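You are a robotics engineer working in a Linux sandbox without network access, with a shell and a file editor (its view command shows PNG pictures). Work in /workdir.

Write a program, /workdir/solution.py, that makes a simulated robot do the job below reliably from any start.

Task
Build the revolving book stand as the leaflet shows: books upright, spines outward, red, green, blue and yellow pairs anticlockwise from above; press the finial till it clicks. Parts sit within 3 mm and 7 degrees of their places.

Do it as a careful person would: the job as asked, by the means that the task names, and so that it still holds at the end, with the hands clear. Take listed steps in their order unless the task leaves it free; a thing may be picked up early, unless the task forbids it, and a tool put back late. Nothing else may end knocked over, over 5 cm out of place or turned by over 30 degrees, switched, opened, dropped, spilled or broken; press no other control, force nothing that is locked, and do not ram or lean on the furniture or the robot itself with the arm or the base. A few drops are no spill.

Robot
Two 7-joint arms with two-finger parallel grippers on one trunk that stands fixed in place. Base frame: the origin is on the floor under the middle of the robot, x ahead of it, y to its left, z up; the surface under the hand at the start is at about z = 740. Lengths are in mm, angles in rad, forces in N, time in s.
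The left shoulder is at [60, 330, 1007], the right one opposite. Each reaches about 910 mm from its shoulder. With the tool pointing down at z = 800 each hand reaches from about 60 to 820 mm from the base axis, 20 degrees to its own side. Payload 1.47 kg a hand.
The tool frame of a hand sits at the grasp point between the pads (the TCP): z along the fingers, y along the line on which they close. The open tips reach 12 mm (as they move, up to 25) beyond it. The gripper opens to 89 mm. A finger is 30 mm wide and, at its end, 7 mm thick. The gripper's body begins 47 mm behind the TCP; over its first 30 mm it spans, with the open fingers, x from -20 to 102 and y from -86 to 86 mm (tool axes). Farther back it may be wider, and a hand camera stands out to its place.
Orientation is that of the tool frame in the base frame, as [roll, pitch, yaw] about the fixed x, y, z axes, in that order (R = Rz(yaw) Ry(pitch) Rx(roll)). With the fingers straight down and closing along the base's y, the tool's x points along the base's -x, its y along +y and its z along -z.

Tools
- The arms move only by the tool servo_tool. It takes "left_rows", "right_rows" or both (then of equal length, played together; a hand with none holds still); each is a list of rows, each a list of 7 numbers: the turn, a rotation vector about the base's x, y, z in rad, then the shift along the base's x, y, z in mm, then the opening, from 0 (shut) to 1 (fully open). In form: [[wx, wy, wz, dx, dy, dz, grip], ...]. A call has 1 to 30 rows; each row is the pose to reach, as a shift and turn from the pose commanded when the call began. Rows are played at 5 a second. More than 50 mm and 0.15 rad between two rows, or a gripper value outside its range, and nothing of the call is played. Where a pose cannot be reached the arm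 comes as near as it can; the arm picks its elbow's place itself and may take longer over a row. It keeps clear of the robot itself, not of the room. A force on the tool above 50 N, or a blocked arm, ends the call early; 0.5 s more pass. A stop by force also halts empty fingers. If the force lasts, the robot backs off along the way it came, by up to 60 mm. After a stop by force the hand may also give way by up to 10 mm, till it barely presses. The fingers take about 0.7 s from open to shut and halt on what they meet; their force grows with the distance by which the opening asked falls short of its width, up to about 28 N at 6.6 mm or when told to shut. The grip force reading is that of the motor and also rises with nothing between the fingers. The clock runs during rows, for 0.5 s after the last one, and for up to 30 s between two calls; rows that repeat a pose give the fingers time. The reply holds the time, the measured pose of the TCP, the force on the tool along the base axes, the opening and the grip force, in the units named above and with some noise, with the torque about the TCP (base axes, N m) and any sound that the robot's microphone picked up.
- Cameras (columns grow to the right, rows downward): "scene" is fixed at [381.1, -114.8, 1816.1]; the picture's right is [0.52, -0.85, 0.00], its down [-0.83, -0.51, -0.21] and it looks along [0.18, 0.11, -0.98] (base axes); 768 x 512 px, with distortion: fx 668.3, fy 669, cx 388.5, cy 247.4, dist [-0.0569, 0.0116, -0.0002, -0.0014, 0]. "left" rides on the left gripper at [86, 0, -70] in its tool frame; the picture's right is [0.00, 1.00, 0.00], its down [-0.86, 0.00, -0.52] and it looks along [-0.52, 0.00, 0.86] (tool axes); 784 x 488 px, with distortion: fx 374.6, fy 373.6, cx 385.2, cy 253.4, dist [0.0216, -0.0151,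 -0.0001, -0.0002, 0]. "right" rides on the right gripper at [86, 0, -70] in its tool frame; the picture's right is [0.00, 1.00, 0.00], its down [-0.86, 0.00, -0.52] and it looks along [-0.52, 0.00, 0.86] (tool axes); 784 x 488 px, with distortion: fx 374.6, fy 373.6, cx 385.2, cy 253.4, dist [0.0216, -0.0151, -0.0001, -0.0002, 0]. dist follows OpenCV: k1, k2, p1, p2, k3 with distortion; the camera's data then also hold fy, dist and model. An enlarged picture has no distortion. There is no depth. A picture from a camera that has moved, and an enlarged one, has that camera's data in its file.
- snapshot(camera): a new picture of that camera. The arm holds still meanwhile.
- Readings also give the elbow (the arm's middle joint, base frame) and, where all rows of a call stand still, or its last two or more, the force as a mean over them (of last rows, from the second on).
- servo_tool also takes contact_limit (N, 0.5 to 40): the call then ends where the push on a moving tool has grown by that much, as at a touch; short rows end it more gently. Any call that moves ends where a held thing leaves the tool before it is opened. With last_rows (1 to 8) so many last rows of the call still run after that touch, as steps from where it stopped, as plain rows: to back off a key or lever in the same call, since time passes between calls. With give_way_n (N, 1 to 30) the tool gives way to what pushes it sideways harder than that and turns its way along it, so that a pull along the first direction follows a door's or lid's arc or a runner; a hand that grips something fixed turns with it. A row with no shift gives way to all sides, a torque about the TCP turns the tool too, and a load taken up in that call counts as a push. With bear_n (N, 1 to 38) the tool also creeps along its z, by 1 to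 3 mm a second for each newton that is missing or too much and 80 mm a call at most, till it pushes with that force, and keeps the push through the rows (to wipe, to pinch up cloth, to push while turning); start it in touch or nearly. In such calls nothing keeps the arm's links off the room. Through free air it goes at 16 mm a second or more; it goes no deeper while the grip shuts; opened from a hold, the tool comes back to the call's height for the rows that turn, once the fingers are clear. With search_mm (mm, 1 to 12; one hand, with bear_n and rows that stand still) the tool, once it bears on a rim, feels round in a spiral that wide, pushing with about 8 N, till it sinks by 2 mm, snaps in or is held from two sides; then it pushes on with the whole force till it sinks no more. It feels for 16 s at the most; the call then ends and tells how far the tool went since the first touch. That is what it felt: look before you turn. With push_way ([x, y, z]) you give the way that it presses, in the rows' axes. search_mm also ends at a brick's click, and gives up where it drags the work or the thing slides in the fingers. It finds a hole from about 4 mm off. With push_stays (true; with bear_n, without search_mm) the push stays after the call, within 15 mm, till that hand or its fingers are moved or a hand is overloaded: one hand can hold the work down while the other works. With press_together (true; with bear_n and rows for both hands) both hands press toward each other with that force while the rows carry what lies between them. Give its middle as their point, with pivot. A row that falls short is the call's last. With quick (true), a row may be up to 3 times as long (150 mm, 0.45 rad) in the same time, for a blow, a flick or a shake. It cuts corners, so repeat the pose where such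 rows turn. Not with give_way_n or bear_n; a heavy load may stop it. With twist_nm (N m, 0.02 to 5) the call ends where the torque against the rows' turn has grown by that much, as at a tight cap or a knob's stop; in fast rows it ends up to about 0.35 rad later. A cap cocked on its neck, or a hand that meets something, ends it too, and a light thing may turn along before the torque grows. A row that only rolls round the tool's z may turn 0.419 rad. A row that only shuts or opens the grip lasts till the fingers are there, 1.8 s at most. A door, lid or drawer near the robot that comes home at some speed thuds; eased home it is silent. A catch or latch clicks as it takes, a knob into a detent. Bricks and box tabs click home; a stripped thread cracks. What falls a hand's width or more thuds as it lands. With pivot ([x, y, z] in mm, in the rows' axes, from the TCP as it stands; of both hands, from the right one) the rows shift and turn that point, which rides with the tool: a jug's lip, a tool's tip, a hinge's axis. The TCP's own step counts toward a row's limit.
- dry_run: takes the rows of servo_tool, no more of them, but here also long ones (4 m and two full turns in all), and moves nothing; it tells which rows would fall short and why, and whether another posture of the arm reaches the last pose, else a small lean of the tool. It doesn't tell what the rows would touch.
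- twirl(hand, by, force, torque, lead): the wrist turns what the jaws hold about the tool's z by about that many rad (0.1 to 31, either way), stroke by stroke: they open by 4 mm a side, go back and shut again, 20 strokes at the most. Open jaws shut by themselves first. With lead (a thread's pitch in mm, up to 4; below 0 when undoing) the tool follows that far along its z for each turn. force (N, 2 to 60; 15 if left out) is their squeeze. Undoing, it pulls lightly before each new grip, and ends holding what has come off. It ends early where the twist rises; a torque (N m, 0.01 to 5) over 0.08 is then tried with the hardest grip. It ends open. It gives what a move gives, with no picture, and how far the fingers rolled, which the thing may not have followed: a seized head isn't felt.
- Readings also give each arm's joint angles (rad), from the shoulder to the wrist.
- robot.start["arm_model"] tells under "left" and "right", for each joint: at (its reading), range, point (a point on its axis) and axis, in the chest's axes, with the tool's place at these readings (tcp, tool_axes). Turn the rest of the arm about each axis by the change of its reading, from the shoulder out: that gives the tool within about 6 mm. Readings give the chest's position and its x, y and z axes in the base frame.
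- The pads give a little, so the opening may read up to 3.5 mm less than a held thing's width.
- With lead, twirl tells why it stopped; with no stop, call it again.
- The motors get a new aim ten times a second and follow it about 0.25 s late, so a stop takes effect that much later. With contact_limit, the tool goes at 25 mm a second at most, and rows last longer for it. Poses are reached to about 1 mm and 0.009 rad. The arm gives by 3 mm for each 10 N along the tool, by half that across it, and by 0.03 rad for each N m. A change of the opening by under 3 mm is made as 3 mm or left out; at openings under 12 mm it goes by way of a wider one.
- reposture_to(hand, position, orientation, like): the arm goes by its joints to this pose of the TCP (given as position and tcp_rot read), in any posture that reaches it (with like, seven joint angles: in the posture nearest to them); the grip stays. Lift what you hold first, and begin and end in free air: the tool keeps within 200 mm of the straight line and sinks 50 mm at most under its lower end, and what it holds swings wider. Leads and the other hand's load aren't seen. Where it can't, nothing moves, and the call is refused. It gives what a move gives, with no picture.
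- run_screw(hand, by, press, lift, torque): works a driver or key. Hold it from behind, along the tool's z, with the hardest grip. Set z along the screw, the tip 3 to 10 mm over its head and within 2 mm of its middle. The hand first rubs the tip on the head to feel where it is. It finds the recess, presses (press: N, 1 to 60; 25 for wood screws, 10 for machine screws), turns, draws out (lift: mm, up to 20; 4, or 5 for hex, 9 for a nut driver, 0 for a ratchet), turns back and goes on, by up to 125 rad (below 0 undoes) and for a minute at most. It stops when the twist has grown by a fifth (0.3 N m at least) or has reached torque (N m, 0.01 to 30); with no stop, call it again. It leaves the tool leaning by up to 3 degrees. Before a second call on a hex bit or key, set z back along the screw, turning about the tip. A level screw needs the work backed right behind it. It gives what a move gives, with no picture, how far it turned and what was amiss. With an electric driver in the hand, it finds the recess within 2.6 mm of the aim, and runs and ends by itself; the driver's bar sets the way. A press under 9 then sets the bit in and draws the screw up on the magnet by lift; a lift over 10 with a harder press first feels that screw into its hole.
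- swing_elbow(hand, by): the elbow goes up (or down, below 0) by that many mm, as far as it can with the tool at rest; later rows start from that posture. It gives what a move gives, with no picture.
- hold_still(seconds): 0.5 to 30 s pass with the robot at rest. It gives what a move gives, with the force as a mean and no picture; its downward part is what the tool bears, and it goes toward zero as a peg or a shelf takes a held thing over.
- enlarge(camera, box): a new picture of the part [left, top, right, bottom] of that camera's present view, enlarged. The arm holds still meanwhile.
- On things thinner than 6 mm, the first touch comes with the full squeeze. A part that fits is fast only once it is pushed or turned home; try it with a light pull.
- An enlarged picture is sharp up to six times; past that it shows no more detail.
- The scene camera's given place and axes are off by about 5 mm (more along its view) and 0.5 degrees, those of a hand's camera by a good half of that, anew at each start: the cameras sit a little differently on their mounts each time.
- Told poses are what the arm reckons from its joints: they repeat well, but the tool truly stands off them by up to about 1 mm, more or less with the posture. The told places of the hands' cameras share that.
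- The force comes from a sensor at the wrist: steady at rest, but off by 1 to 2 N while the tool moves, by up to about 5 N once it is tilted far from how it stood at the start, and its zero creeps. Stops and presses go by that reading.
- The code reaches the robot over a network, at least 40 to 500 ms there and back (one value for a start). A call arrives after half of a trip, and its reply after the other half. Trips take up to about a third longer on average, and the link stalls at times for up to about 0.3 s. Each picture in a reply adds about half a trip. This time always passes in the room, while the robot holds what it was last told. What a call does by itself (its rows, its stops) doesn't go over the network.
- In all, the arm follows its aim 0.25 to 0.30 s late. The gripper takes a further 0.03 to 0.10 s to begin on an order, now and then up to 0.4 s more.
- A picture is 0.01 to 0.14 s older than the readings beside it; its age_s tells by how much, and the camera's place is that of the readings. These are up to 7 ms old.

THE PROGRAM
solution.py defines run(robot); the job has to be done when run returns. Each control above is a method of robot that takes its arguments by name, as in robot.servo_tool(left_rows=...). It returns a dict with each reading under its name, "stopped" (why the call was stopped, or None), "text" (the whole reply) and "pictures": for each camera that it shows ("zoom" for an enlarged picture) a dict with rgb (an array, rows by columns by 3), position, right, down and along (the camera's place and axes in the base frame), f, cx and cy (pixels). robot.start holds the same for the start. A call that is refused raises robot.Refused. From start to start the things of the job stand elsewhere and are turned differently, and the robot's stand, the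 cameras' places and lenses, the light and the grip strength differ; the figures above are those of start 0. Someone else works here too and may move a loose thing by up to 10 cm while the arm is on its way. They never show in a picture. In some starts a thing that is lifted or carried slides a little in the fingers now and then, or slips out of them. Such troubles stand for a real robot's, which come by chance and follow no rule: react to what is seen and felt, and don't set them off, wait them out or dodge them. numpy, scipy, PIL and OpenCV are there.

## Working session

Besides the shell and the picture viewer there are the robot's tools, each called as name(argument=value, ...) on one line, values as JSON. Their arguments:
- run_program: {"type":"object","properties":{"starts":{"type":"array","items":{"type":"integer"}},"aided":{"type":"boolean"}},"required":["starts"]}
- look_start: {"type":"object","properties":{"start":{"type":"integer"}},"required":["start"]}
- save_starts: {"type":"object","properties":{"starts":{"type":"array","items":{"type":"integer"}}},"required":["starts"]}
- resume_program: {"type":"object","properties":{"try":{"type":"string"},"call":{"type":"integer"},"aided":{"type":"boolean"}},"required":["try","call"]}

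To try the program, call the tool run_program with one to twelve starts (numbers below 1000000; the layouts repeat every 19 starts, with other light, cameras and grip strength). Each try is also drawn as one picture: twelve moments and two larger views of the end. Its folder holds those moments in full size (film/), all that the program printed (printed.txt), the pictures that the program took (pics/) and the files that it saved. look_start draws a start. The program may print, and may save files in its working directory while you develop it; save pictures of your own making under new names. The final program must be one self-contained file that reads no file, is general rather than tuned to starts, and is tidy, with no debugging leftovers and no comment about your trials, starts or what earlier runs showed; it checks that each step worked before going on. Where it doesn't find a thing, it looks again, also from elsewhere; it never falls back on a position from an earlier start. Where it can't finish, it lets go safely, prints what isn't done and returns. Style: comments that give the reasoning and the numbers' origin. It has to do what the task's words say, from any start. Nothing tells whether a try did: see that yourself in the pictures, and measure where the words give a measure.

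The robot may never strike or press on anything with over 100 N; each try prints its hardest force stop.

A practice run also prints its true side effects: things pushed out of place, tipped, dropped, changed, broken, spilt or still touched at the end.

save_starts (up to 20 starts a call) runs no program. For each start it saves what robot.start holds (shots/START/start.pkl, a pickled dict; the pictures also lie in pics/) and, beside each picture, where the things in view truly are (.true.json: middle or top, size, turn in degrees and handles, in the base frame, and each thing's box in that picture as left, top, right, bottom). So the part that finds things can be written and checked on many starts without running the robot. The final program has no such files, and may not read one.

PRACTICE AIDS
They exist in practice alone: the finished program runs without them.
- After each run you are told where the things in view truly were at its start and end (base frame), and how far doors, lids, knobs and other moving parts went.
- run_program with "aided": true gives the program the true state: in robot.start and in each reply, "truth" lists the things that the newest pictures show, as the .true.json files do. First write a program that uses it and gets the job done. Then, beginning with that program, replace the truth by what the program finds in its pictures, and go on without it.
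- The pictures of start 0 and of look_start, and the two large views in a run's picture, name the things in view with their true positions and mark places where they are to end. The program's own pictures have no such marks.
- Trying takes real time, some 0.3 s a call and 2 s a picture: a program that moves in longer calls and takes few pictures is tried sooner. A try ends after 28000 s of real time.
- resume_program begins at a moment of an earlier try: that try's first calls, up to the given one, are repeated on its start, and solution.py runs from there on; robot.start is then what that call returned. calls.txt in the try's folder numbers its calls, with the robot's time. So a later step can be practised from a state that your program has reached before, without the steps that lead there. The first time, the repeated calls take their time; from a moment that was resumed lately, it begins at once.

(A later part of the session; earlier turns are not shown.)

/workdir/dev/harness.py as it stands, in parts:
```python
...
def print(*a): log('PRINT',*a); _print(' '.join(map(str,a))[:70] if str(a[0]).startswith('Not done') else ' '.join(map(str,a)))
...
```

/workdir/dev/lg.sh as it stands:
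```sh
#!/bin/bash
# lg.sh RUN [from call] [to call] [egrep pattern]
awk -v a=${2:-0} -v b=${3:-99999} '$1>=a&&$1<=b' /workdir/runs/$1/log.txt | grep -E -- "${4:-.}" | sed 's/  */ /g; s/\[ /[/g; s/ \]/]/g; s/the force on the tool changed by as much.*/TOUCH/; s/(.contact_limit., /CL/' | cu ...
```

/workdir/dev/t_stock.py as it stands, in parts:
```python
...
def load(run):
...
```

```bash
cd /workdir && W=170 dev/lg.sh 020_start47 640 660 'fit#|PRINT' | awk '$1==645||$1==646||$1==657||$1==656||$1==644' | head -20; echo; W=170 dev/lg.sh 020_start47 700 731 'fit#|PRINT' | awk '$1!=713&&$1!=728' | head -30; echo;  W=190 dev/lg.sh 020_start47 860 872 | tail -22
```

```text
646 1042 fit#396 book [165] s=0.92 [504.66 -412.38 748.04] yaw -175.99 lean [-0.25 0.39] step [0.39 -0.56 -0.87] [0.17 0.17 -0.01]
646 1042 fit#397 book [165] s=0.92 [504.66 -412.41 747.96] yaw -175.97 lean [-0.29 0.4] step [0.03 0.02 -0.08] [0.02 0.04 0.02]
646 1042 fit#398 book [165] s=0.61 [507.06 -412.17 748.33] yaw 4.05 lean [-0.29 0.41] step [0.18 0.06 0.28] [-0.03 -0.04 0.04]
646 1042 PRINT green book 1, attempt 1: the book is not where it was seen
657 1071 fit#411 book [170] s=0.91 [504.54 -412.68 747.47] yaw -176.02 lean [-0.1 0.35] step [0.31 -0.1 -0.06] [-0.02 0.26 -0.44]
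657 1071 fit#412 book [170] s=0.92 [504.54 -412.72 747.24] yaw -176.03 lean [-0.22 0.32] step [0.08 0.04 -0.23] [-0.02 0.12 -0.01]
657 1071 fit#413 book [170] s=0.67 [506.99 -412.41 748.17] yaw 3.98 lean [-0.22 0.4] step [0.19 0.13 0.7] [-0.06 -0.12 0.]
657 1071 PRINT green book 1, attempt 2: the book is not where it was seen

701 1146 fit#443 lower deck [183] s=0.89 [383.19 -83.14 765.18] yaw -2.59 lean [0.26 0.] step [0.27 0.28 -0.06] [0.04 0.2 0.06]
701 1146 fit#444 book [183] s=0.90 [389.03 -127.87 780.08] yaw -92.76 lean [0.25 -0.3] step [-0.24 0.09 -0.07] [0. 0.31 -0.17]
703 1151 fit#445 book [184] s=0.91 [504.65 -412.46 747.71] yaw -176.01 lean [-0.11 0.35] step [-0.01 -0.29 0.52] [0.1 0.3 -0.12]
703 1151 fit#446 book [184] s=0.91 [504.66 -412.53 747.46] yaw -176.00 lean [-0.26 0.34] step [0.09 0.06 -0.25] [0.01 0.15 0.01]
703 1151 fit#447 book [184] s=0.67 [507.07 -412.24 748.39] yaw 4.00 lean [-0.21 0.43] step [0.17 0.11 0.67] [-0.09 -0.1 0.02]
703 1151 PRINT green book 2, attempt 1: the book is not where it was seen
717 1188 fit#464 book [189] s=0.90 [504.67 -412.48 747.75] yaw -176.00 lean [-0.24 0.35] step [0.23 -0.14 0.18] [0.14 0.35 -0.28]
717 1188 fit#465 book [189] s=0.90 [504.68 -412.52 747.64] yaw -175.99 lean [-0.31 0.36] step [0.03 0.02 -0.11] [0.01 0.07 0.01]
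717 1188 fit#466 book [189] s=0.63 [507.1 -412.27 748.24] yaw 4.05 lean [-0.32 0.4] step [0.2 0.08 0.49] [-0.06 -0.07 0.06]
717 1188 PRINT green book 2, attempt 2: the book is not where it was seen
730 1221 fit#483 book [194] s=0.95 [504.63 -412.53 747.91] yaw -175.88 lean [-0.21 0.35] step [0.2 -0.16 0.52] [0.14 0.42 0.26]
730 1221 fit#484 book [194] s=0.94 [504.66 -412.56 747.83] yaw -175.86 lean [-0.28 0.36] step [0.02 0.02 -0.08] [0.01 0.07 0.02]
730 1221 fit#485 book [194] s=0.57 [507.98 -412.28 747.75] yaw 4.22 lean [-0.14 0.33] step [1.2 -0. -0.17] [0.03 0.07 0.1]
730 1221 PRINT green book 2, attempt 3: the book is not where it was seen

862 1471 . r ser 17 [0.4 -0.1 -83.] CL4) -> [472.5, -79.1, 866.5] F [0.6, 0.4, -1.8] o 24.10 j357 [0.4 -0.08 0.64] 
863 1471 fit#635 book [234] s=1.00 [450.25 -77.92 789.73] yaw -2.20 lean [1.95 0.03] step [0. -0. -0.02] [0. 0.05 -0.]
863 1471 fit#636 book [234] s=0.85 [450.25 -77.99 789.73] yaw -2.19 lean [1.95 0.06] step [-0. -0.03 -0.] [-0.03 0. 0.01]
863 1471 SEE_LOAD blue book n 38 moved [-0.05 0.07 0.] [-0.03 -0.05 -0.01]
864 1471 fit#637 lower deck [235] s=0.89 [382.7 -83.32 765.32] yaw -1.88 lean [-0.28 0.02] step [-0.08 0.34 0.23] [0.02 -0. 0.06]
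865 1473 . r ser 2 [-0. 0.4 -3.8] -> [472.6, -79.0, 862.3] F [0.6, 0.1, -1.8] o 24.10 j357 [0.4 -0.09 0.64] 
865 1473 SETTLE [-0.03 0.07 -0.17] yaw -0.31 lean [0.23 0.13]
866 1474 . r ser 7 [0. 0. -8.8] CL3) -> [473.0, -78.8, 860.5] F [0.3, 0.1, -0.9] o 24.10 j357 [0.4 -0.09 0.65] {'stopped': "stopped in row 4 (right hand): TOUCH
866 1474 LOWER blue book None [450.76 -77.56 783.7] 780.68
867 1474 fit#638 book [236] s=0.71 [450.9 -77.64 783.76] yaw -2.19 lean [1.91 0.07] step [0.11 -0. -0.01] [0. -0.08 0.]
867 1474 fit#639 book [236] s=0.74 [450.16 -77.62 780.29] yaw -2.19 lean [2.03 0.07] step [-0.39 -0. -3.54] [0. 0.04 0.]
867 1474 fit#640 book [236] s=1.00 [454.34 -77.78 781.63] yaw -2.19 lean [-1.81 0.22] step [-0.49 0. -0.87] [0. -3.8 0.]
867 1474 fit#641 book [236] s=0.88 [454.34 -77.69 781.63] yaw -2.18 lean [-1.81 0.15] step [-0. 0.02 -0.] [0.07 0. 0.01]
867 1474 SEE_LOAD blue book n 38 moved [3.69 -0.09 2.06] [0.08 3.8 -0.03]
868 1476 . r ser 1 [0. 0. 0.] -> [472.6, -78.9, 860.5] F [0.3, 0.7, -1.2] o 29.90 j357 [0.4 -0.09 0.65] 
869 1477 . r ser 3 [8. -0.3 21.8] -> [480.4, -79.6, 881.9] F [0.2, 0.2, -1.2] o 29.90 j357 [0.4 -0.07 0.63] 
870 1479 . r ser 3 [0. 0. 64.2] -> [480.5, -79.5, 946.1] F [0.5, 0.3, -1.1] o 29.90 j357 [0.41 -0.03 0.6] 
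871 1480 . r ser 2 [-9.6 1. 1.4] -> [470.1, -78.4, 947.6] F [0.4, 0.3, -1.5] o 11.90 j357 [0.41 0.01 0.56] 
872 1480 fit#642 lower deck [237] s=0.88 [382.73 -83.64 765.55] yaw -2.03 lean [-0.15 0.04] step [0.16 -0.3 0.22] [-0.02 0.14 -0.15]
872 1480 fit#643 book [237] s=0.23 [453.8 -80.61 780.73] yaw -1.62 lean [-0.15 -0.02] step [-0.52 -2.48 0.01] [0.06 -0. 0.7]
872 1480 fit#644 book [237] s=0.30 [462.02 -80.87 780.74] yaw -1.05 lean [-0.19 0.01] step [7.67 -2.39 -0.01] [0.03 -0.05 1.27]
872 1480 PRINT blue book 1, attempt 2: the blue book does not stand on the deck
```

View /workdir/runs/020_start47/film.png

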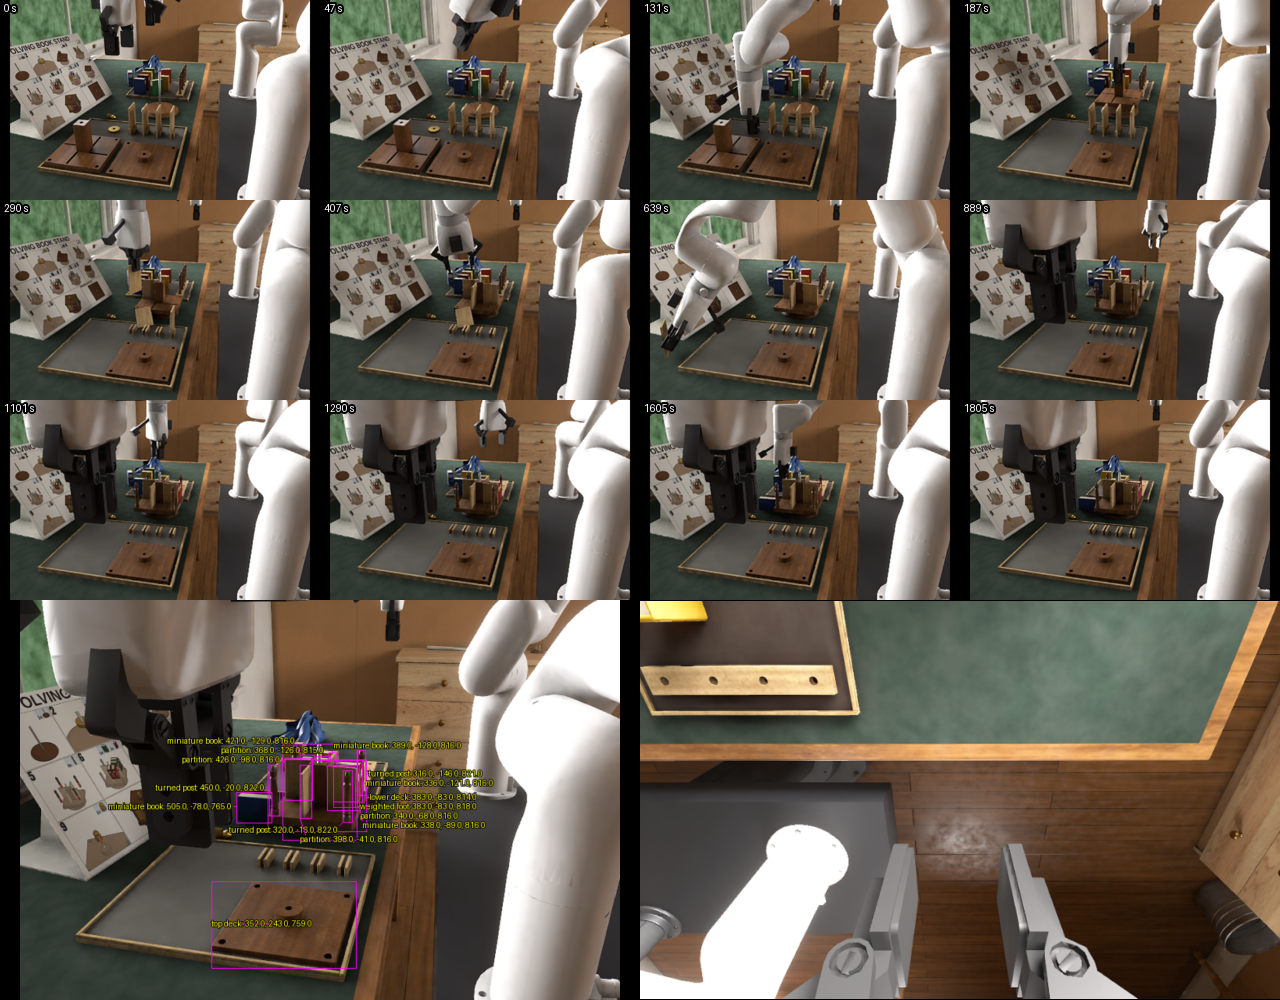

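```bash
cd /workdir && export OMP_NUM_THREADS=1 OPENBLAS_NUM_THREADS=1 && cat dev/ov.py dev/t_stock.py dev/off.py; W=170 dev/lg.sh 020_start47 880 892 'fit#' | head -50; python3 dev/ov.py 020_start47 3 480 396 v238 v239 v240 v241 644; sed -n '/^def cover_of/,/^class Table/p' src/16_find.py
```

```text
"""ov.py RUN cols size fit[:viewpos]...  (or vN for a plain view) -> dev/a.png"""
from off import *
D=Dump(sys.argv[1]); out=[];lab=[]; size=int(sys.argv[3])
for a in sys.argv[4:]:
    if a[0]=='v': v=D.view(int(a[1:])); out.append(cv2.resize(v.rgb,None,fx=size/488,fy=size/488,interpolation=cv2.INTER_AREA)); lab.append(a); continue
    f=D.fits[int(a.split(':')[0])]; vs=f['views'] if ':' not in a else [f['views'][int(a.split(':')[1])]]
    for i in vs: out.append(crop(D.view(i),SH[f['shape']],Pose(*f['pose']),size)); lab.append('%s v%d %.2f'%(a,i,f['support']))
mont(out,'/workdir/dev/a.png',int(sys.argv[2]),1,lab)
from off import *
def load(run):
    b=Job.__new__(Job); b.loose=[];b.built=[];b.fixtures=np.zeros((1,3)); b.hints=[];b.tried=[];b.doubted=[];b.deck=None;b.trying=None
    if run.startswith('006'):
        L=pickle.load(open('/workdir/runs/'+run+'/log.pkl','rb')); H={'left':FH(),'right':FH()}
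        b.overviews={s:[mkview(e['pic'],H[s]) for e in L if e['side']==s] for s in H}
        for s in H: H[s].balance=b.overviews[s][0].felt_balance(); H[s].side=s
        T=[t for e in L for t in e['truth']]
    else:
        D=Dump(run); H=D.h; b.overviews={'right':[D.view(i) for i in range(2,6)],'left':[D.view(i) for i in range(6,10)]}
        T=[t for e in D.views[2:10] for t in e['truth'] or []]
    for s,h in H.items():
        h.__class__=Hand; h.sign=1 if s=='left' else -1; h.aim=tool_pose([400,330*h.sign,1000],0); h.joints=np.zeros(7); h.thing=None
    b.left,b.right=H['left'],H['right']; b.working=b.left
    return b,T
if __name__=='__main__':
  for run in sys.argv[1:]:
    b,T=load(run); t0=time.time()
    b.review(b.right); b.review(b.left); line=run+' missing %s '%[(k.name,c) for k,c in b.missing()]; t1=time.time()
    for t in b.loose:
        d=[(norm(t.middle[:2]-q['centre'][:2]),q) for q in T if t.shape.name in q['name']]
        d=min(d,key=lambda x:x[0]) if d else (0,None)
        h=b.right if t.shape in PARTS_OF['right'] else b.left
        ok=b.choose(h,t,{BOOK:book_grasps,FINIAL:finial_grasps,POST:post_grasps}.get(t.shape,plain_grasps)); g=b.trying
        if 8<d[0]<35 or d[0]>110 or not ok: line+=' | %s d%.0f %s'%(t,d[0],ok or (g and 'aside w%.0f tilt %.2f room %.1f cost %.0f'%(g.width,np.arcsin(g.R[2,0]),h.room(b.obstacles(t),g,g.opening),g.cost)))
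    pickle.dump([(t.shape.name,t.pose.p,t.pose.R,t.cover) for t in b.loose],open('/tmp/stock_%s.pkl'%run,'wb'))
    print(line,'%.0fs %.1fs'%(t1-t0,time.time()-t1),flush=True)
import sys,pickle,glob,time; sys.path.insert(0,'/workdir/dev')
from sol import *; from mont import mont
np.set_printoptions(precision=2,suppress=True,linewidth=170)
CAM=Pose([86,0,-70],np.array([[0,1,0],[-np.cos(.5431),0,-np.sin(.5431)],[-np.sin(.5431),0,np.cos(.5431)]]).T)
class FH:
    def __init__(s): s.mount=Pose(); s.balance=np.ones(3); s.opening=0; s.pose=Pose(); s.thing=None
def mkview(pic,h=None,opening=0):
    h=h or FH(); h.opening=opening; v=View(pic,h); v.tool=v.told@CAM.inverse(); return v
def overlay(v,items,k=1,crop=None):
    img=cv2.resize(v.rgb,None,fx=k,fy=k,interpolation=cv2.INTER_CUBIC); U=[]
    for shape,pose in items:
        X=pose(shape.outline(pose.inverse()(v.camera.p))[:,:3]); X=X[v.sees(X)]
        for u in v.project(X):
            U.append(u); cv2.circle(img,tuple(np.round(((u+.5)*k-.5)*16).astype(int).tolist()),12,(255,0,255),-1,cv2.LINE_AA,4)
    if crop and U:
        c=((np.min(U,0)+np.max(U,0))/2*k).astype(int); x,y=np.clip(c-crop//2,0,np.array(img.shape[1::-1])-crop); img=img[y:y+crop,x:x+crop]
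    return img
def score(samples,pose,views,sig=0.2):
    """mean edge strength near samples (callable eye->samples)"""
    tot=[]
    for v in views:
        class S: outline=staticmethod(samples)
        e=Edges(S,pose,v,np.zeros(6),np.zeros(3),())
        w=np.hypot(.6,sig*v.K[0,0]/norm(pose.p-v.camera.p))
        if len(e.points): tot.append((e.strengths/(1+(e.offsets/w)**2)).max(1))
    return np.concatenate(tot).mean()
import sol
SH={s.name:s for s in vars(sol).values() if isinstance(s,Shape)}
class Dump:
    def __init__(s,run):
        s.dir=glob.glob('/workdir/runs/'+(run if 'start' in run else run+'_*'))[0]
        d=pickle.load(open(s.dir+'/dump.pkl','rb')); s.views,s.fits=d['views'],d['fits']; s.h={}; s.d=d
        for k in d['mount']: s.h[k]=FH(); s.h[k].mount=Pose(*d['mount'][k]); s.h[k].balance=d['balance'][k]; s.h[k].side=k
    def view(s,i):
        e=s.views[i]; h=s.h[e['side']]; h.pose=Pose(*e['tool']); h.opening=e['opening']; h.thing=e.get('load') and Thing(SH[e['load'][0]],Pose(*e['load'][1:]))
        return View(dict(e['pic'],rgb=cv2.imdecode(e['jpg'],1)),h)
    def args(s,k):
        f=s.fits[k]
        return dict(shape=SH[f['shape']],guess=Pose(*f['guess']),views=[s.view(i) for i in f['views']],spread=f['spread'],about=f['about'],screens=[Thing(SH[n],Pose(p,R)) for n,p,R in f['screens']])
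def crop(v,shape,pose,size):
    X=pose(shape.outline(pose.inverse()(v.camera.p))[:,:3]); X=X[v.sees(X)]; U=v.project(X)
    if not len(U): return cv2.resize(v.rgb,(size,size))
    c=(U.min(0)+U.max(0))/2; k=size/((U.max(0)-U.min(0)).max()*1.15+10)
    img=cv2.warpAffine(v.rgb,np.array([[k,0,size/2-k*c[0]],[0,k,size/2-k*c[1]]]),(size,size),flags=cv2.INTER_CUBIC)
    for u in (U-c)*k+size/2: cv2.circle(img,tuple(np.round(u*16).astype(int).tolist()),12,(255,0,255),-1,cv2.LINE_AA,4)
    return img
880 1495 fit#645 lower deck [238, 239, 240, 241] s=0.83 [382.95 -83.95 766.06] yaw -1.83 lean [0.05 0.11] step [0.39 -0.24 0.52] [-0.08 0.19 0.2]
880 1495 fit#646 finial [238, 239, 240, 241] s=0.56 [549.64 19.43 750.79] yaw -169.82 lean [-79.45 -10.17] step [0.38 1.28 0.87] [-0.8 -3.19 0.]
880 1495 fit#647 finial [238, 239, 240, 241] s=0.34 [538.56 17.21 740.87] yaw -0.01 lean [-0.17 5.54] step [3.5 0.62 1.03] [-5.54 -0.17 -0.]
880 1495 fit#648 finial [238, 239, 240, 241] s=0.24 [523. 24.07 754.22] yaw -9.17 lean [79.93 -9.2] step [-2.84 3.5 1.54] [9.2 -2.19 0.]
880 1495 fit#649 finial [238, 239, 240, 241] s=0.24 [528.89 9.7 751.2] yaw 63.21 lean [26.62 62.73] step [0.34 1.98 3.73] [-3.23 -0.82 0.]
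880 1495 fit#650 finial [238, 239, 240, 241] s=0.36 [540.16 8.97 756.78] yaw 100.98 lean [-10.6 77.05] step [-4.59 -4.98 2.14] [19.15 1.43 0.]
880 1495 fit#651 finial [238, 239, 240, 241] s=0.55 [549.61 19.47 750.72] yaw -169.93 lean [-79.53 -10.1] step [0.57 1.34 -0.71] [-10.11 -3.49 0.]
880 1495 fit#652 finial [238, 239, 240, 241] s=0.34 [548.34 25.8 751.6] yaw -171.12 lean [-81.14 -8.84] step [-0.38 -4.38 -5.1] [51.21 -3.74 -0.]
880 1495 fit#653 finial [238, 239, 240, 241] s=0.25 [523.76 24.23 754.27] yaw -21.50 lean [68.52 -21.43] step [-3.35 2.99 -0.61] [-38.58 -3.74 -0.]
880 1495 fit#654 book [238, 239, 240, 241] s=0.16 [449.27 -79.87 776.75] yaw -1.54 lean [2.89 1.23] step [-2.3 -1.59 -4.85] [-1.24 4.66 0.63]
880 1495 fit#655 book [238, 239, 240, 241] s=0.17 [432.75 -86.81 790.1] yaw 0.10 lean [-0.01 -0.13] step [-6.64 -9.54 9.52] [0.06 0.15 2.09]
880 1495 fit#656 book [238, 239, 240, 241] s=0.04 [591.04 -367.56 739.64] yaw 113.30 lean [-0.2 -0.07] step [-0.36 2.56 -0.35] [-0.01 0.01 0.1]
880 1495 fit#657 book [238, 239, 240, 241] s=0.14 [450.67 -79.45 772.84] yaw -2.57 lean [-0.12 -0.07] step [-1.11 -1.54 -7.8] [-0.01 0.03 -0.58]
880 1495 fit#658 book [238, 239, 240, 241] s=0.17 [433.34 -84.56 781.35] yaw -4.72 lean [-0.12 -0.07] step [-6.22 -7.24 0.77] [-0.01 0.04 -2.73]
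880 1495 fit#659 book [238, 239, 240, 241] s=0.02 [591.2 -327.59 744.94] yaw 109.59 lean [-0.03 -0.01] step [-2.56 -0.27 4.94] [0. 0. -0.59]
880 1495 fit#660 book [238, 239, 240, 241] s=0.14 [450.43 -79.67 772.69] yaw -1.82 lean [-0.12 -0.02] step [-1.33 -1.74 -7.94] [-0.05 0.04 0.18]
880 1495 fit#661 book [238, 239, 240, 241] s=0.26 [501.62 -79.51 759.52] yaw 176.96 lean [-65.7 3.42] step [4.11 1.01 0.92] [-5.08 -1.15 -3.42]
880 1495 fit#662 book [238, 239, 240, 241] s=0.41 [641.95 -514.84 813.37] yaw -59.38 lean [-51.15 17.45] step [0.24 2.3 -3.63] [-6.64 4.46 5.92]
880 1495 fit#663 book [238, 239, 240, 241] s=0.39 [643.82 -514.4 812.91] yaw -60.13 lean [-49.88 17.44] step [-0.16 2.43 -1.09] [-1.26 -0.54 -0.34]
880 1495 fit#664 book [238, 239, 240, 241] s=0.33 [645.58 -517.7 812.96] yaw 120.15 lean [-49.51 19.17] step [-0.22 -2.49 -3.48] [1.63 -1.17 -0.97]
880 1495 fit#665 book [238, 239, 240, 241] s=0.56 [593.72 -543.1 768.98] yaw 160.11 lean [80.55 -5.59] step [0.28 -5.26 9.46] [-0.05 -5.06 -2.5]
880 1495 fit#666 book [238, 239, 240, 241] s=0.52 [594.08 -543.22 769.09] yaw 160.47 lean [80.73 -5.56] step [-0.09 -0.03 0.38] [0.19 -0.07 -0.04]
880 1495 fit#667 book [238, 239, 240, 241] s=0.48 [594.26 -545.9 767.78] yaw -19.72 lean [80.93 -4.26] step [-0.01 0.04 0.63] [-0.24 -1.37 -0.52]
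880 1495 fit#668 book [238, 239, 240, 241] s=0.30 [511.17 -77.65 760.99] yaw -175.93 lean [-74.71 -4.16] step [6.71 -2.59 -6.59] [2.65 7.2 -0.9]
880 1495 fit#669 book [238, 239, 240, 241] s=0.29 [511.5 -77.6 760.98] yaw -175.81 lean [-75.13 -4.25] step [0.2 0.03 -0.32] [-0.09 0.46 0.11]
880 1495 fit#670 book [238, 239, 240, 241] s=0.21 [511.03 -77.69 762.48] yaw 3.91 lean [-74.01 -3.81] step [-0.3 0.2 0.52] [-0.34 0.82 0.66]
880 1495 fit#671 book [238, 239, 240, 241] s=0.26 [443.13 -78.94 779.7] yaw 0.40 lean [73.81 0.23] step [4.77 3.4 6.8] [8.26 -3.98 -0.86]
880 1495 fit#672 book [238, 239, 240, 241] s=0.22 [504.35 -77.77 762.35] yaw -173.38 lean [-68.46 -6.83] step [4.39 -2.52 -0.58] [2.79 0.17 -0.17]
880 1495 fit#673 book [238, 239, 240, 241] s=0.26 [626.59 -467.04 830.65] yaw 133.17 lean [-52.63 9.44] step [-0.12 -1. 4.49] [2.57 3.51 -2.08]
880 1495 fit#674 book [238, 239, 240, 241] s=0.22 [395.38 -120.27 846.87] yaw 4.54 lean [80.99 -1.64] step [-4.71 2.17 5.36] [3.75 8.46 -1.71]
880 1495 fit#675 book [238, 239, 240, 241] s=0.61 [597.3 -456.61 818.82] yaw -123.19 lean [6.65 -63.18] step [12.25 4.11 0.26] [-4. -1.72 8.53]
880 1495 fit#676 book [238, 239, 240, 241] s=0.58 [597.36 -456.67 818.8] yaw -123.52 lean [6.68 -63.18] step [0.05 0.05 0.07] [-0.02 0.02 0.29]
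880 1495 fit#677 book [238, 239, 240, 241] s=0.42 [598.43 -456.29 818.47] yaw 56.95 lean [5.25 -64.26] step [-2.43 -0.18 -0.02] [-0. 1.62 -0.12]
880 1495 fit#678 book [238, 239, 240, 241] s=0.37 [598.38 -452.8 786.68] yaw -68.79 lean [5.2 -65.74] step [6.71 -4.03 0.18] [-0.94 0.64 20.21]
880 1495 fit#679 book [238, 239, 240, 241] s=0.38 [598.38 -452.86 786.77] yaw -69.22 lean [5.04 -65.82] step [-0.06 -0.17 0.02] [0.16 0.04 0.49]
880 1495 fit#680 book [238, 239, 240, 241] s=0.51 [595.73 -453.36 787.25] yaw 113.16 lean [6.38 -64.27] step [-3.37 1.55 0.03] [1.69 -0.27 -0.37]
892 1531 fit#681 book [242, 243, 244, 245] s=0.72 [504.84 -239.33 747.75] yaw 178.19 lean [0.08 0.25] step [0.09 0.08 0.2] [0.08 -0.02 0.08]
892 1531 fit#682 book [242, 243, 244, 245] s=0.73 [505.29 -355.02 748.46] yaw 178.86 lean [-0.61 0.49] step [-0.37 -0.03 0.94] [0.11 0.04 -0.32]
892 1531 fit#683 book [242, 243, 244, 245] s=0.70 [413.84 -297.1 748.55] yaw -178.99 lean [-0.59 0.37] step [-0.75 0.43 0.02] [0.07 0.14 0.44]
892 1531 fit#684 book [242, 243, 244, 245] s=0.16 [522.01 -87.84 738.66] yaw 178.99 lean [-0.02 0.04] step [6.99 0.43 -1.34] [0.04 0.02 3.99]
892 1531 fit#685 book [242, 243, 244, 245] s=0.29 [579.11 -584.83 740.85] yaw 47.75 lean [-0.01 -0.06] step [1.23 -1.75 0.85] [0.03 -0.05 2.75]
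892 1531 fit#686 book [242, 243, 244, 245] s=0.18 [559.63 -678.51 748.12] yaw 62.55 lean [-0.01 0.01] step [-0.65 -0.98 0.12] [-0.02 -0. -2.45]
892 1531 fit#687 book [242, 243, 244, 245] s=0.48 [429.62 -84.34 779.29] yaw -4.04 lean [-0.11 -0.1] step [-9.95 -7.17 -1.28] [0.02 0.05 -2.05]
892 1531 fit#688 book [242, 243, 244, 245] s=0.02 [589.82 -365.75 740.23] yaw 113.99 lean [-0.19 -0.08] step [1.78 2.97 0.24] [-0. 0. 0.8]
892 1531 fit#689 book [242, 243, 244, 245] s=0.18 [444.97 -82.59 783.87] yaw -0.33 lean [-0.13 -0.08] step [-6.67 -4.87 3.26] [0.01 0.03 1.66]
892 1531 fit#690 book [242, 243, 244, 245] s=0.46 [429.7 -82.62 781.] yaw -4.31 lean [-0.14 -0.09] step [-9.94 -5.45 0.43] [0.02 0.02 -2.32]
892 1531 fit#691 book [242, 243, 244, 245] s=0.03 [587.76 -325.64 741.02] yaw 108.81 lean [-0.04 -0.01] step [0.46 2.29 1.02] [-0. 0.01 -1.37]
892 1531 fit#692 book [242, 243, 244, 245] s=0.18 [444.99 -82.71 783.86] yaw -0.67 lean [-0.13 -0.08] step [-6.64 -4.99 3.25] [0.01 0.02 1.33]
892 1531 fit#693 book [242, 243, 244, 245] s=0.23 [542.47 -559.81 780.35] yaw 88.24 lean [0.92 -75.54] step [-3.68 2.46 -3.66] [3.87 0.53 -8.56]
892 1531 fit#694 book [242, 243, 244, 245] s=0.28 [527.79 -603.75 776.14] yaw 117.61 lean [16.45 3.21] step [2.03 6.82 1.84] [3.49 -20.42 5.62]
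def cover_of(book, views, screens):
    covers = grid(np.linspace(-20, 20, 9), (-11.7, 11.7), (20, 35, 45, 55, 62, 69.5))
    share, cover = max((np.nan_to_num(shown_on(book, name, covers, views, screens)), name) for name in PAIRS)
    return cover if share > 0.2 else None


def spine_evidence(book, views, screens):
    """Above zero if the +x end is the spine: that end is bound in the covers' colour, while the
    other shows the pages. Both are sampled equally far from the pages' middle at x = -1.1."""
    end = np.vstack([grid((23.6, 24.4, 25.2), np.linspace(-6, 6, 7), (69.7 if book.pose.R[2, 2] > 0 else 0.3,)),
                     grid((26.3,), np.linspace(-6, 6, 5), (5, 31, 39, 65))])
    spine, fore = (shown_on(book, book.cover, end * (side, 1, 1) - (1.1, 0, 0), views, screens) for side in (1, -1))
    return np.nan_to_num(spine, nan=0.4) - np.nan_to_num(fore, nan=0.4)


def label_is_low(book, views, screens):
    """The label is 0.8 to 1.3 lighter than the spine, on the scale of the "paper" map."""
    low, middle, high = (shown_on(book, "paper", grid((25.2,), np.linspace(-6, 6, 5), z + np.linspace(-4, 4, 4)),
                                  views, screens) for z in (18, 35, 52))
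    return low > middle + 0.35 and low > high + 0.35


def lying_finial(middle, yaw):
    """The finial on its side; `middle` is on the surface."""
    return upright(middle, yaw) @ Pose([-14, 0, 12.4], turn([0, PI / 2 + FINIAL_DROOP, 0]))


def leaflet_foot(x, y):
    out = np.maximum(-x, abs(y) - 211)
    return (out < 0) & (x < 50), (out > 3) & (out < 20) & (x < 50)


class Table:
```

View /workdir/dev/a.png

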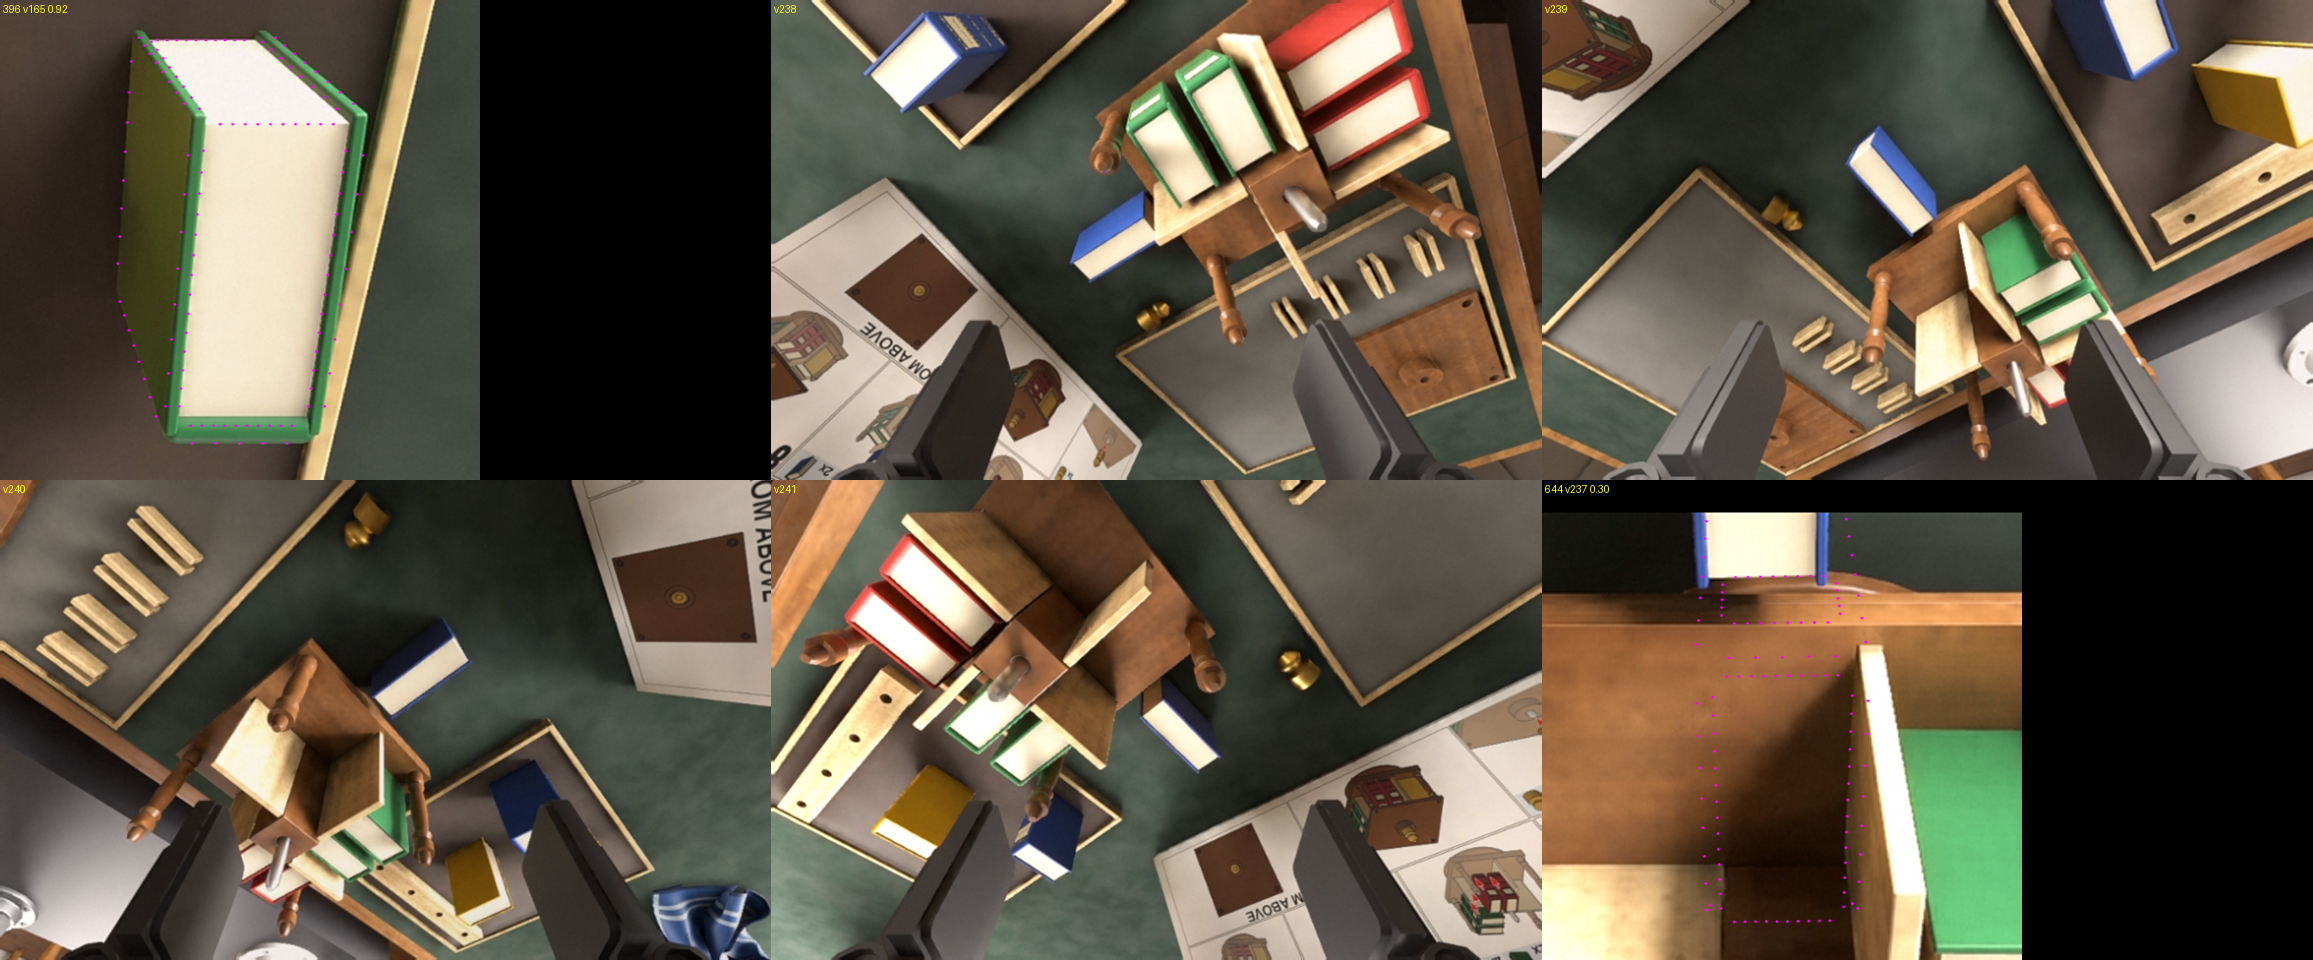

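```bash
cd /workdir && python3 - <<'E'
import json,glob
for s in range(19):
    T=json.load(open(glob.glob(f'shots/{s}/pics/*scene.true.json')[0]))
    T=T if isinstance(T,list) else T.get('things',T)
    print(s,[(t['name'],t.get('centre'),t.get('size')) for t in T if not any(k in t['name'] for k in('book','post','partition','deck','foot','ring','finial','tray','leaflet'))])
E
sed -n '1,/^def find_fallen/p' src/16_find.py; W=150 dev/lg.sh 020_start47 892 892 'fit#' | awk '{split($9,a,"=");} /s=0\.[4-9]/' | head
```

```text
0 []
1 []
2 []
3 []
4 []
5 []
6 []
7 []
8 []
9 []
10 []
11 []
12 []
13 []
14 []
15 []
16 []
17 []
18 []
# ---------------------------------------------------------------------------------------------
# Finding things anywhere on the table. Colour masks are laid out as plans at the height of a
# part's top; only what truly lies at that height coincides in pictures from several places.
# ---------------------------------------------------------------------------------------------

class Plan:
    """A grid over all of the table that the arms reach; rows run along x."""

    CELL, LOW, SHAPE = 1.5, np.array([190.0, -760.0]), (506, 880)

    def __init__(self, views, screens=(), area=1):
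        self.views, self.area = views, area
        self.clear = [view.clear_of(screens) for view in views]

    @classmethod
    def place(cls, cells):
        return cls.LOW + cls.CELL * np.asarray(cells)

    @classmethod
    def warp(cls, view, z):
        """The map from cells at a height to a view's pixels."""
        return view.K @ view.camera.R.T @ np.c_[[0, cls.CELL, 0], [cls.CELL, 0, 0], at_height(cls.LOW, z) - view.camera.p]

    def stack(self, colour, heights):
        """For each view: where the colour shows at all these heights, and where that is in sight."""
        least = np.array([np.min([cv2.warpPerspective(np.dstack([view.mask(colour), clear]), self.warp(view, z),
                                                      self.SHAPE[::-1], flags=cv2.INTER_LINEAR | cv2.WARP_INVERSE_MAP)
                                  for z in heights], axis=0) for view, clear in zip(self.views, self.clear)])
        return least[..., 0] * least[..., 1], least[..., 1]

    def layer(self, colour, *heights):
        """The share of the views that show the colour; what only one view covers counts less."""
        shown, seen = self.stack(colour, heights)
        return shown.sum(0) / np.maximum(seen.sum(0), 1.7)

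    def match(self, terms, radius, yaws=(0.0,)):
        """The best score and yaw in each cell. A term is a layer and a function of x and y in the
        part's frame that tells where the layer should be set and where it should not."""
        half = int(radius / self.CELL)
        x, y = np.mgrid[-half:half + 1, -half:half + 1] * self.CELL
        best, best_yaw = np.full(self.SHAPE, -9.0, np.float32), np.zeros(self.SHAPE)
        for yaw in yaws:
            score, (c, s) = 0, (np.cos(yaw), np.sin(yaw))
            for layer, pattern in terms:
                inside, outside = pattern(c * x + s * y, c * y - s * x)
                kernel = (inside / inside.sum() - outside / outside.sum()) / len(terms)
                score = score + cv2.filter2D(layer, -1, kernel.astype(np.float32), borderType=cv2.BORDER_CONSTANT)
            best_yaw[score > best] = yaw
            best = np.maximum(best, score)
        return best, best_yaw

    def peaks(self, matches, least, apart, most):
        """The best scores with their poses; `matches` holds a match for each height of rest."""
        levels = list(matches)
        scores = np.array([matches[z][0] for z in levels]) * self.area
        rows, columns = np.indices(self.SHAPE)
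        found = []
        while len(found) < most and scores.max() > least:
            level, i, j = np.unravel_index(scores.argmax(), scores.shape)
            place, yaw = at_height(self.place((i, j)), levels[level]), matches[levels[level]][1][i, j]
            found.append((float(scores.max()), upright(place, yaw)))
            scores[:, np.hypot(rows - i, columns - j) < apart / self.CELL] = -9
        return found


def disc(radius, gap, rim):
    return lambda x, y: (np.hypot(x, y) < radius, abs(np.hypot(x, y) - radius - gap - rim / 2) < rim / 2)


def oblong(half_x, half_y, gap, rim):
    def pattern(x, y):
        out = np.maximum(abs(x) - half_x, abs(y) - half_y)
        return out < 0, (out > gap) & (out < gap + rim)
    return pattern


def corner_holes(x, y):
    return disc(4, 2, 3)(abs(x) - HOLE_AT, abs(y) - HOLE_AT)


def slots(x, y):
    four = [oblong(25, 2.5, 2, 4)(a - SLOT_AT[0], b - SLOT_AT[1]) for a, b in ((x, y), (y, -x), (-x, -y), (-y, x))]
    return np.any(four, axis=0)


def find_foot(plan):
    return plan.peaks({TABLE: plan.match([(plan.layer("wood", TABLE + 10), disc(68, 4, 9))], 84)}, 0.45, 80, 2)


def find_deck(plan, thickness, levels, marks):
    matches = {}
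    for z in levels:
        dark = plan.layer("dark", z + thickness)
        terms = [(plan.layer("wood", z + thickness), oblong(74, 74, 3, 6))] + [(dark, mark) for mark in marks]
        matches[z] = plan.match(terms, 118, np.radians(np.arange(-45, 45, 2.5)))
    return plan.peaks(matches, 0.3, 100, 3)


def find_lower_deck(plan):
    return find_deck(plan, PLATE, [TRAY - 3, DECK_SEAT], [corner_holes, slots])


def find_top_deck(plan):
    return find_deck(plan, TOP_PLATE, [TRAY - 3, POST_TIPS], [corner_holes])


def find_ring(plan):
    return plan.peaks({z: plan.match([(plan.layer("brass", z + RING_HEIGHT), disc(17, 3, 4))], 26)
                       for z in (TABLE, TRAY, TABLE + FOOT_HEIGHT)}, 0.35, 25, 4)


def find_finial(plan):
    return plan.peaks({z: plan.match([(plan.layer("brass", z + 11), disc(11, 9, 5))], 27)
                       for z in (TABLE, TRAY)}, 0.25, 25, 8)


def find_partitions(plan):
    layer = plan.layer("pale", *(TRAY + np.array([15, 40, 65, 87])))
    return plan.peaks({TRAY: plan.match([(layer, oblong(25, 2.3, 3, 6))], 38, np.radians(np.arange(0, 180, 4)))},
                      0.35, 30, 6)


def find_posts(plan):
    layer = plan.layer("wood", *(TRAY + np.array([16, 35, 55, 75, 90])))
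    return plan.peaks({TRAY + 2: plan.match([(layer, disc(5, 5, 6))], 18)}, 0.4, 25, 6)


def find_books(plan):
    return plan.peaks({z: plan.match([(plan.layer("white", z + 69), oblong(22, 9.5, 1.5, 4))], 34,
                                     np.radians(np.arange(0, 180, 5))) for z in (TABLE, TRAY)}, 0.4, 24, 12)


def votes_map(view, colour, known, rivals, area):
    """1 where a picture shows a colour that no known thing accounts for, -1 where it does not, and
    0 where that tells nothing, as a known thing or one of the `rivals` colours may be in front."""
    on_table = cv2.warpPerspective(area, Plan.warp(view, TABLE), view.size)
    unclaimed = view.clear_of([thing for thing in known if {colour, "any"} & set(thing.colours)])
    absent = 1 - np.max([view.mask(name) for name in {colour, *rivals}], axis=0)
    votes = view.mask(colour) * unclaimed * on_table - absent * view.clear_of(known)
    return np.pad(cv2.GaussianBlur(votes, (0, 0), 2)[1:-1, 1:-1], 1)


def patches(thing):
    """A thing's colours, each with points about its middle that show it, the ways these face, and
    how much it says to see that colour. Pages in shade are as grey as the tray."""
    shape = thing.shape
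    if shape is not BOOK:
        points = 0.9 * (shape.cloud[Fit.DICE.permutation(len(shape.cloud))[:50]] - shape.middle)
        return [(shape.colour, points, 0 * points, 1)]
    bound = np.vstack([grid((-21, -7, 7, 21), (-12, 12), (-31, -10, 10, 31)), grid((25,), (-8, 8), (-31, 0, 31))])
    pages = np.vstack([grid((-18, 0, 17), (-6, 6), (-35, 35)), grid((-25,), (-6, 6), (-28, 0, 28))])
    return [(colour, points, np.trunc(points / (25, 12, 35)), worth)
            for colour, points, worth in ((thing.cover, bound, 1), ("grey", pages, 0.4))]


def find_fallen(thing, views, known, rivals, area):
892 1531 fit#681 book [242, 243, 244, 245] s=0.72 [504.84 -239.33 747.75] yaw 178.19 lean [0.08 0.25] step [0.09 0.08 0.2] [0.08 -0.02 0.08]
892 1531 fit#682 book [242, 243, 244, 245] s=0.73 [505.29 -355.02 748.46] yaw 178.86 lean [-0.61 0.49] step [-0.37 -0.03 0.94] [0.11 0.04 -0.32]
892 1531 fit#683 book [242, 243, 244, 245] s=0.70 [413.84 -297.1 748.55] yaw -178.99 lean [-0.59 0.37] step [-0.75 0.43 0.02] [0.07 0.14 0.44]
892 1531 fit#687 book [242, 243, 244, 245] s=0.48 [429.62 -84.34 779.29] yaw -4.04 lean [-0.11 -0.1] step [-9.95 -7.17 -1.28] [0.02 0.05 -2.05]
892 1531 fit#690 book [242, 243, 244, 245] s=0.46 [429.7 -82.62 781.] yaw -4.31 lean [-0.14 -0.09] step [-9.94 -5.45 0.43] [0.02 0.02 -2.32]
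```

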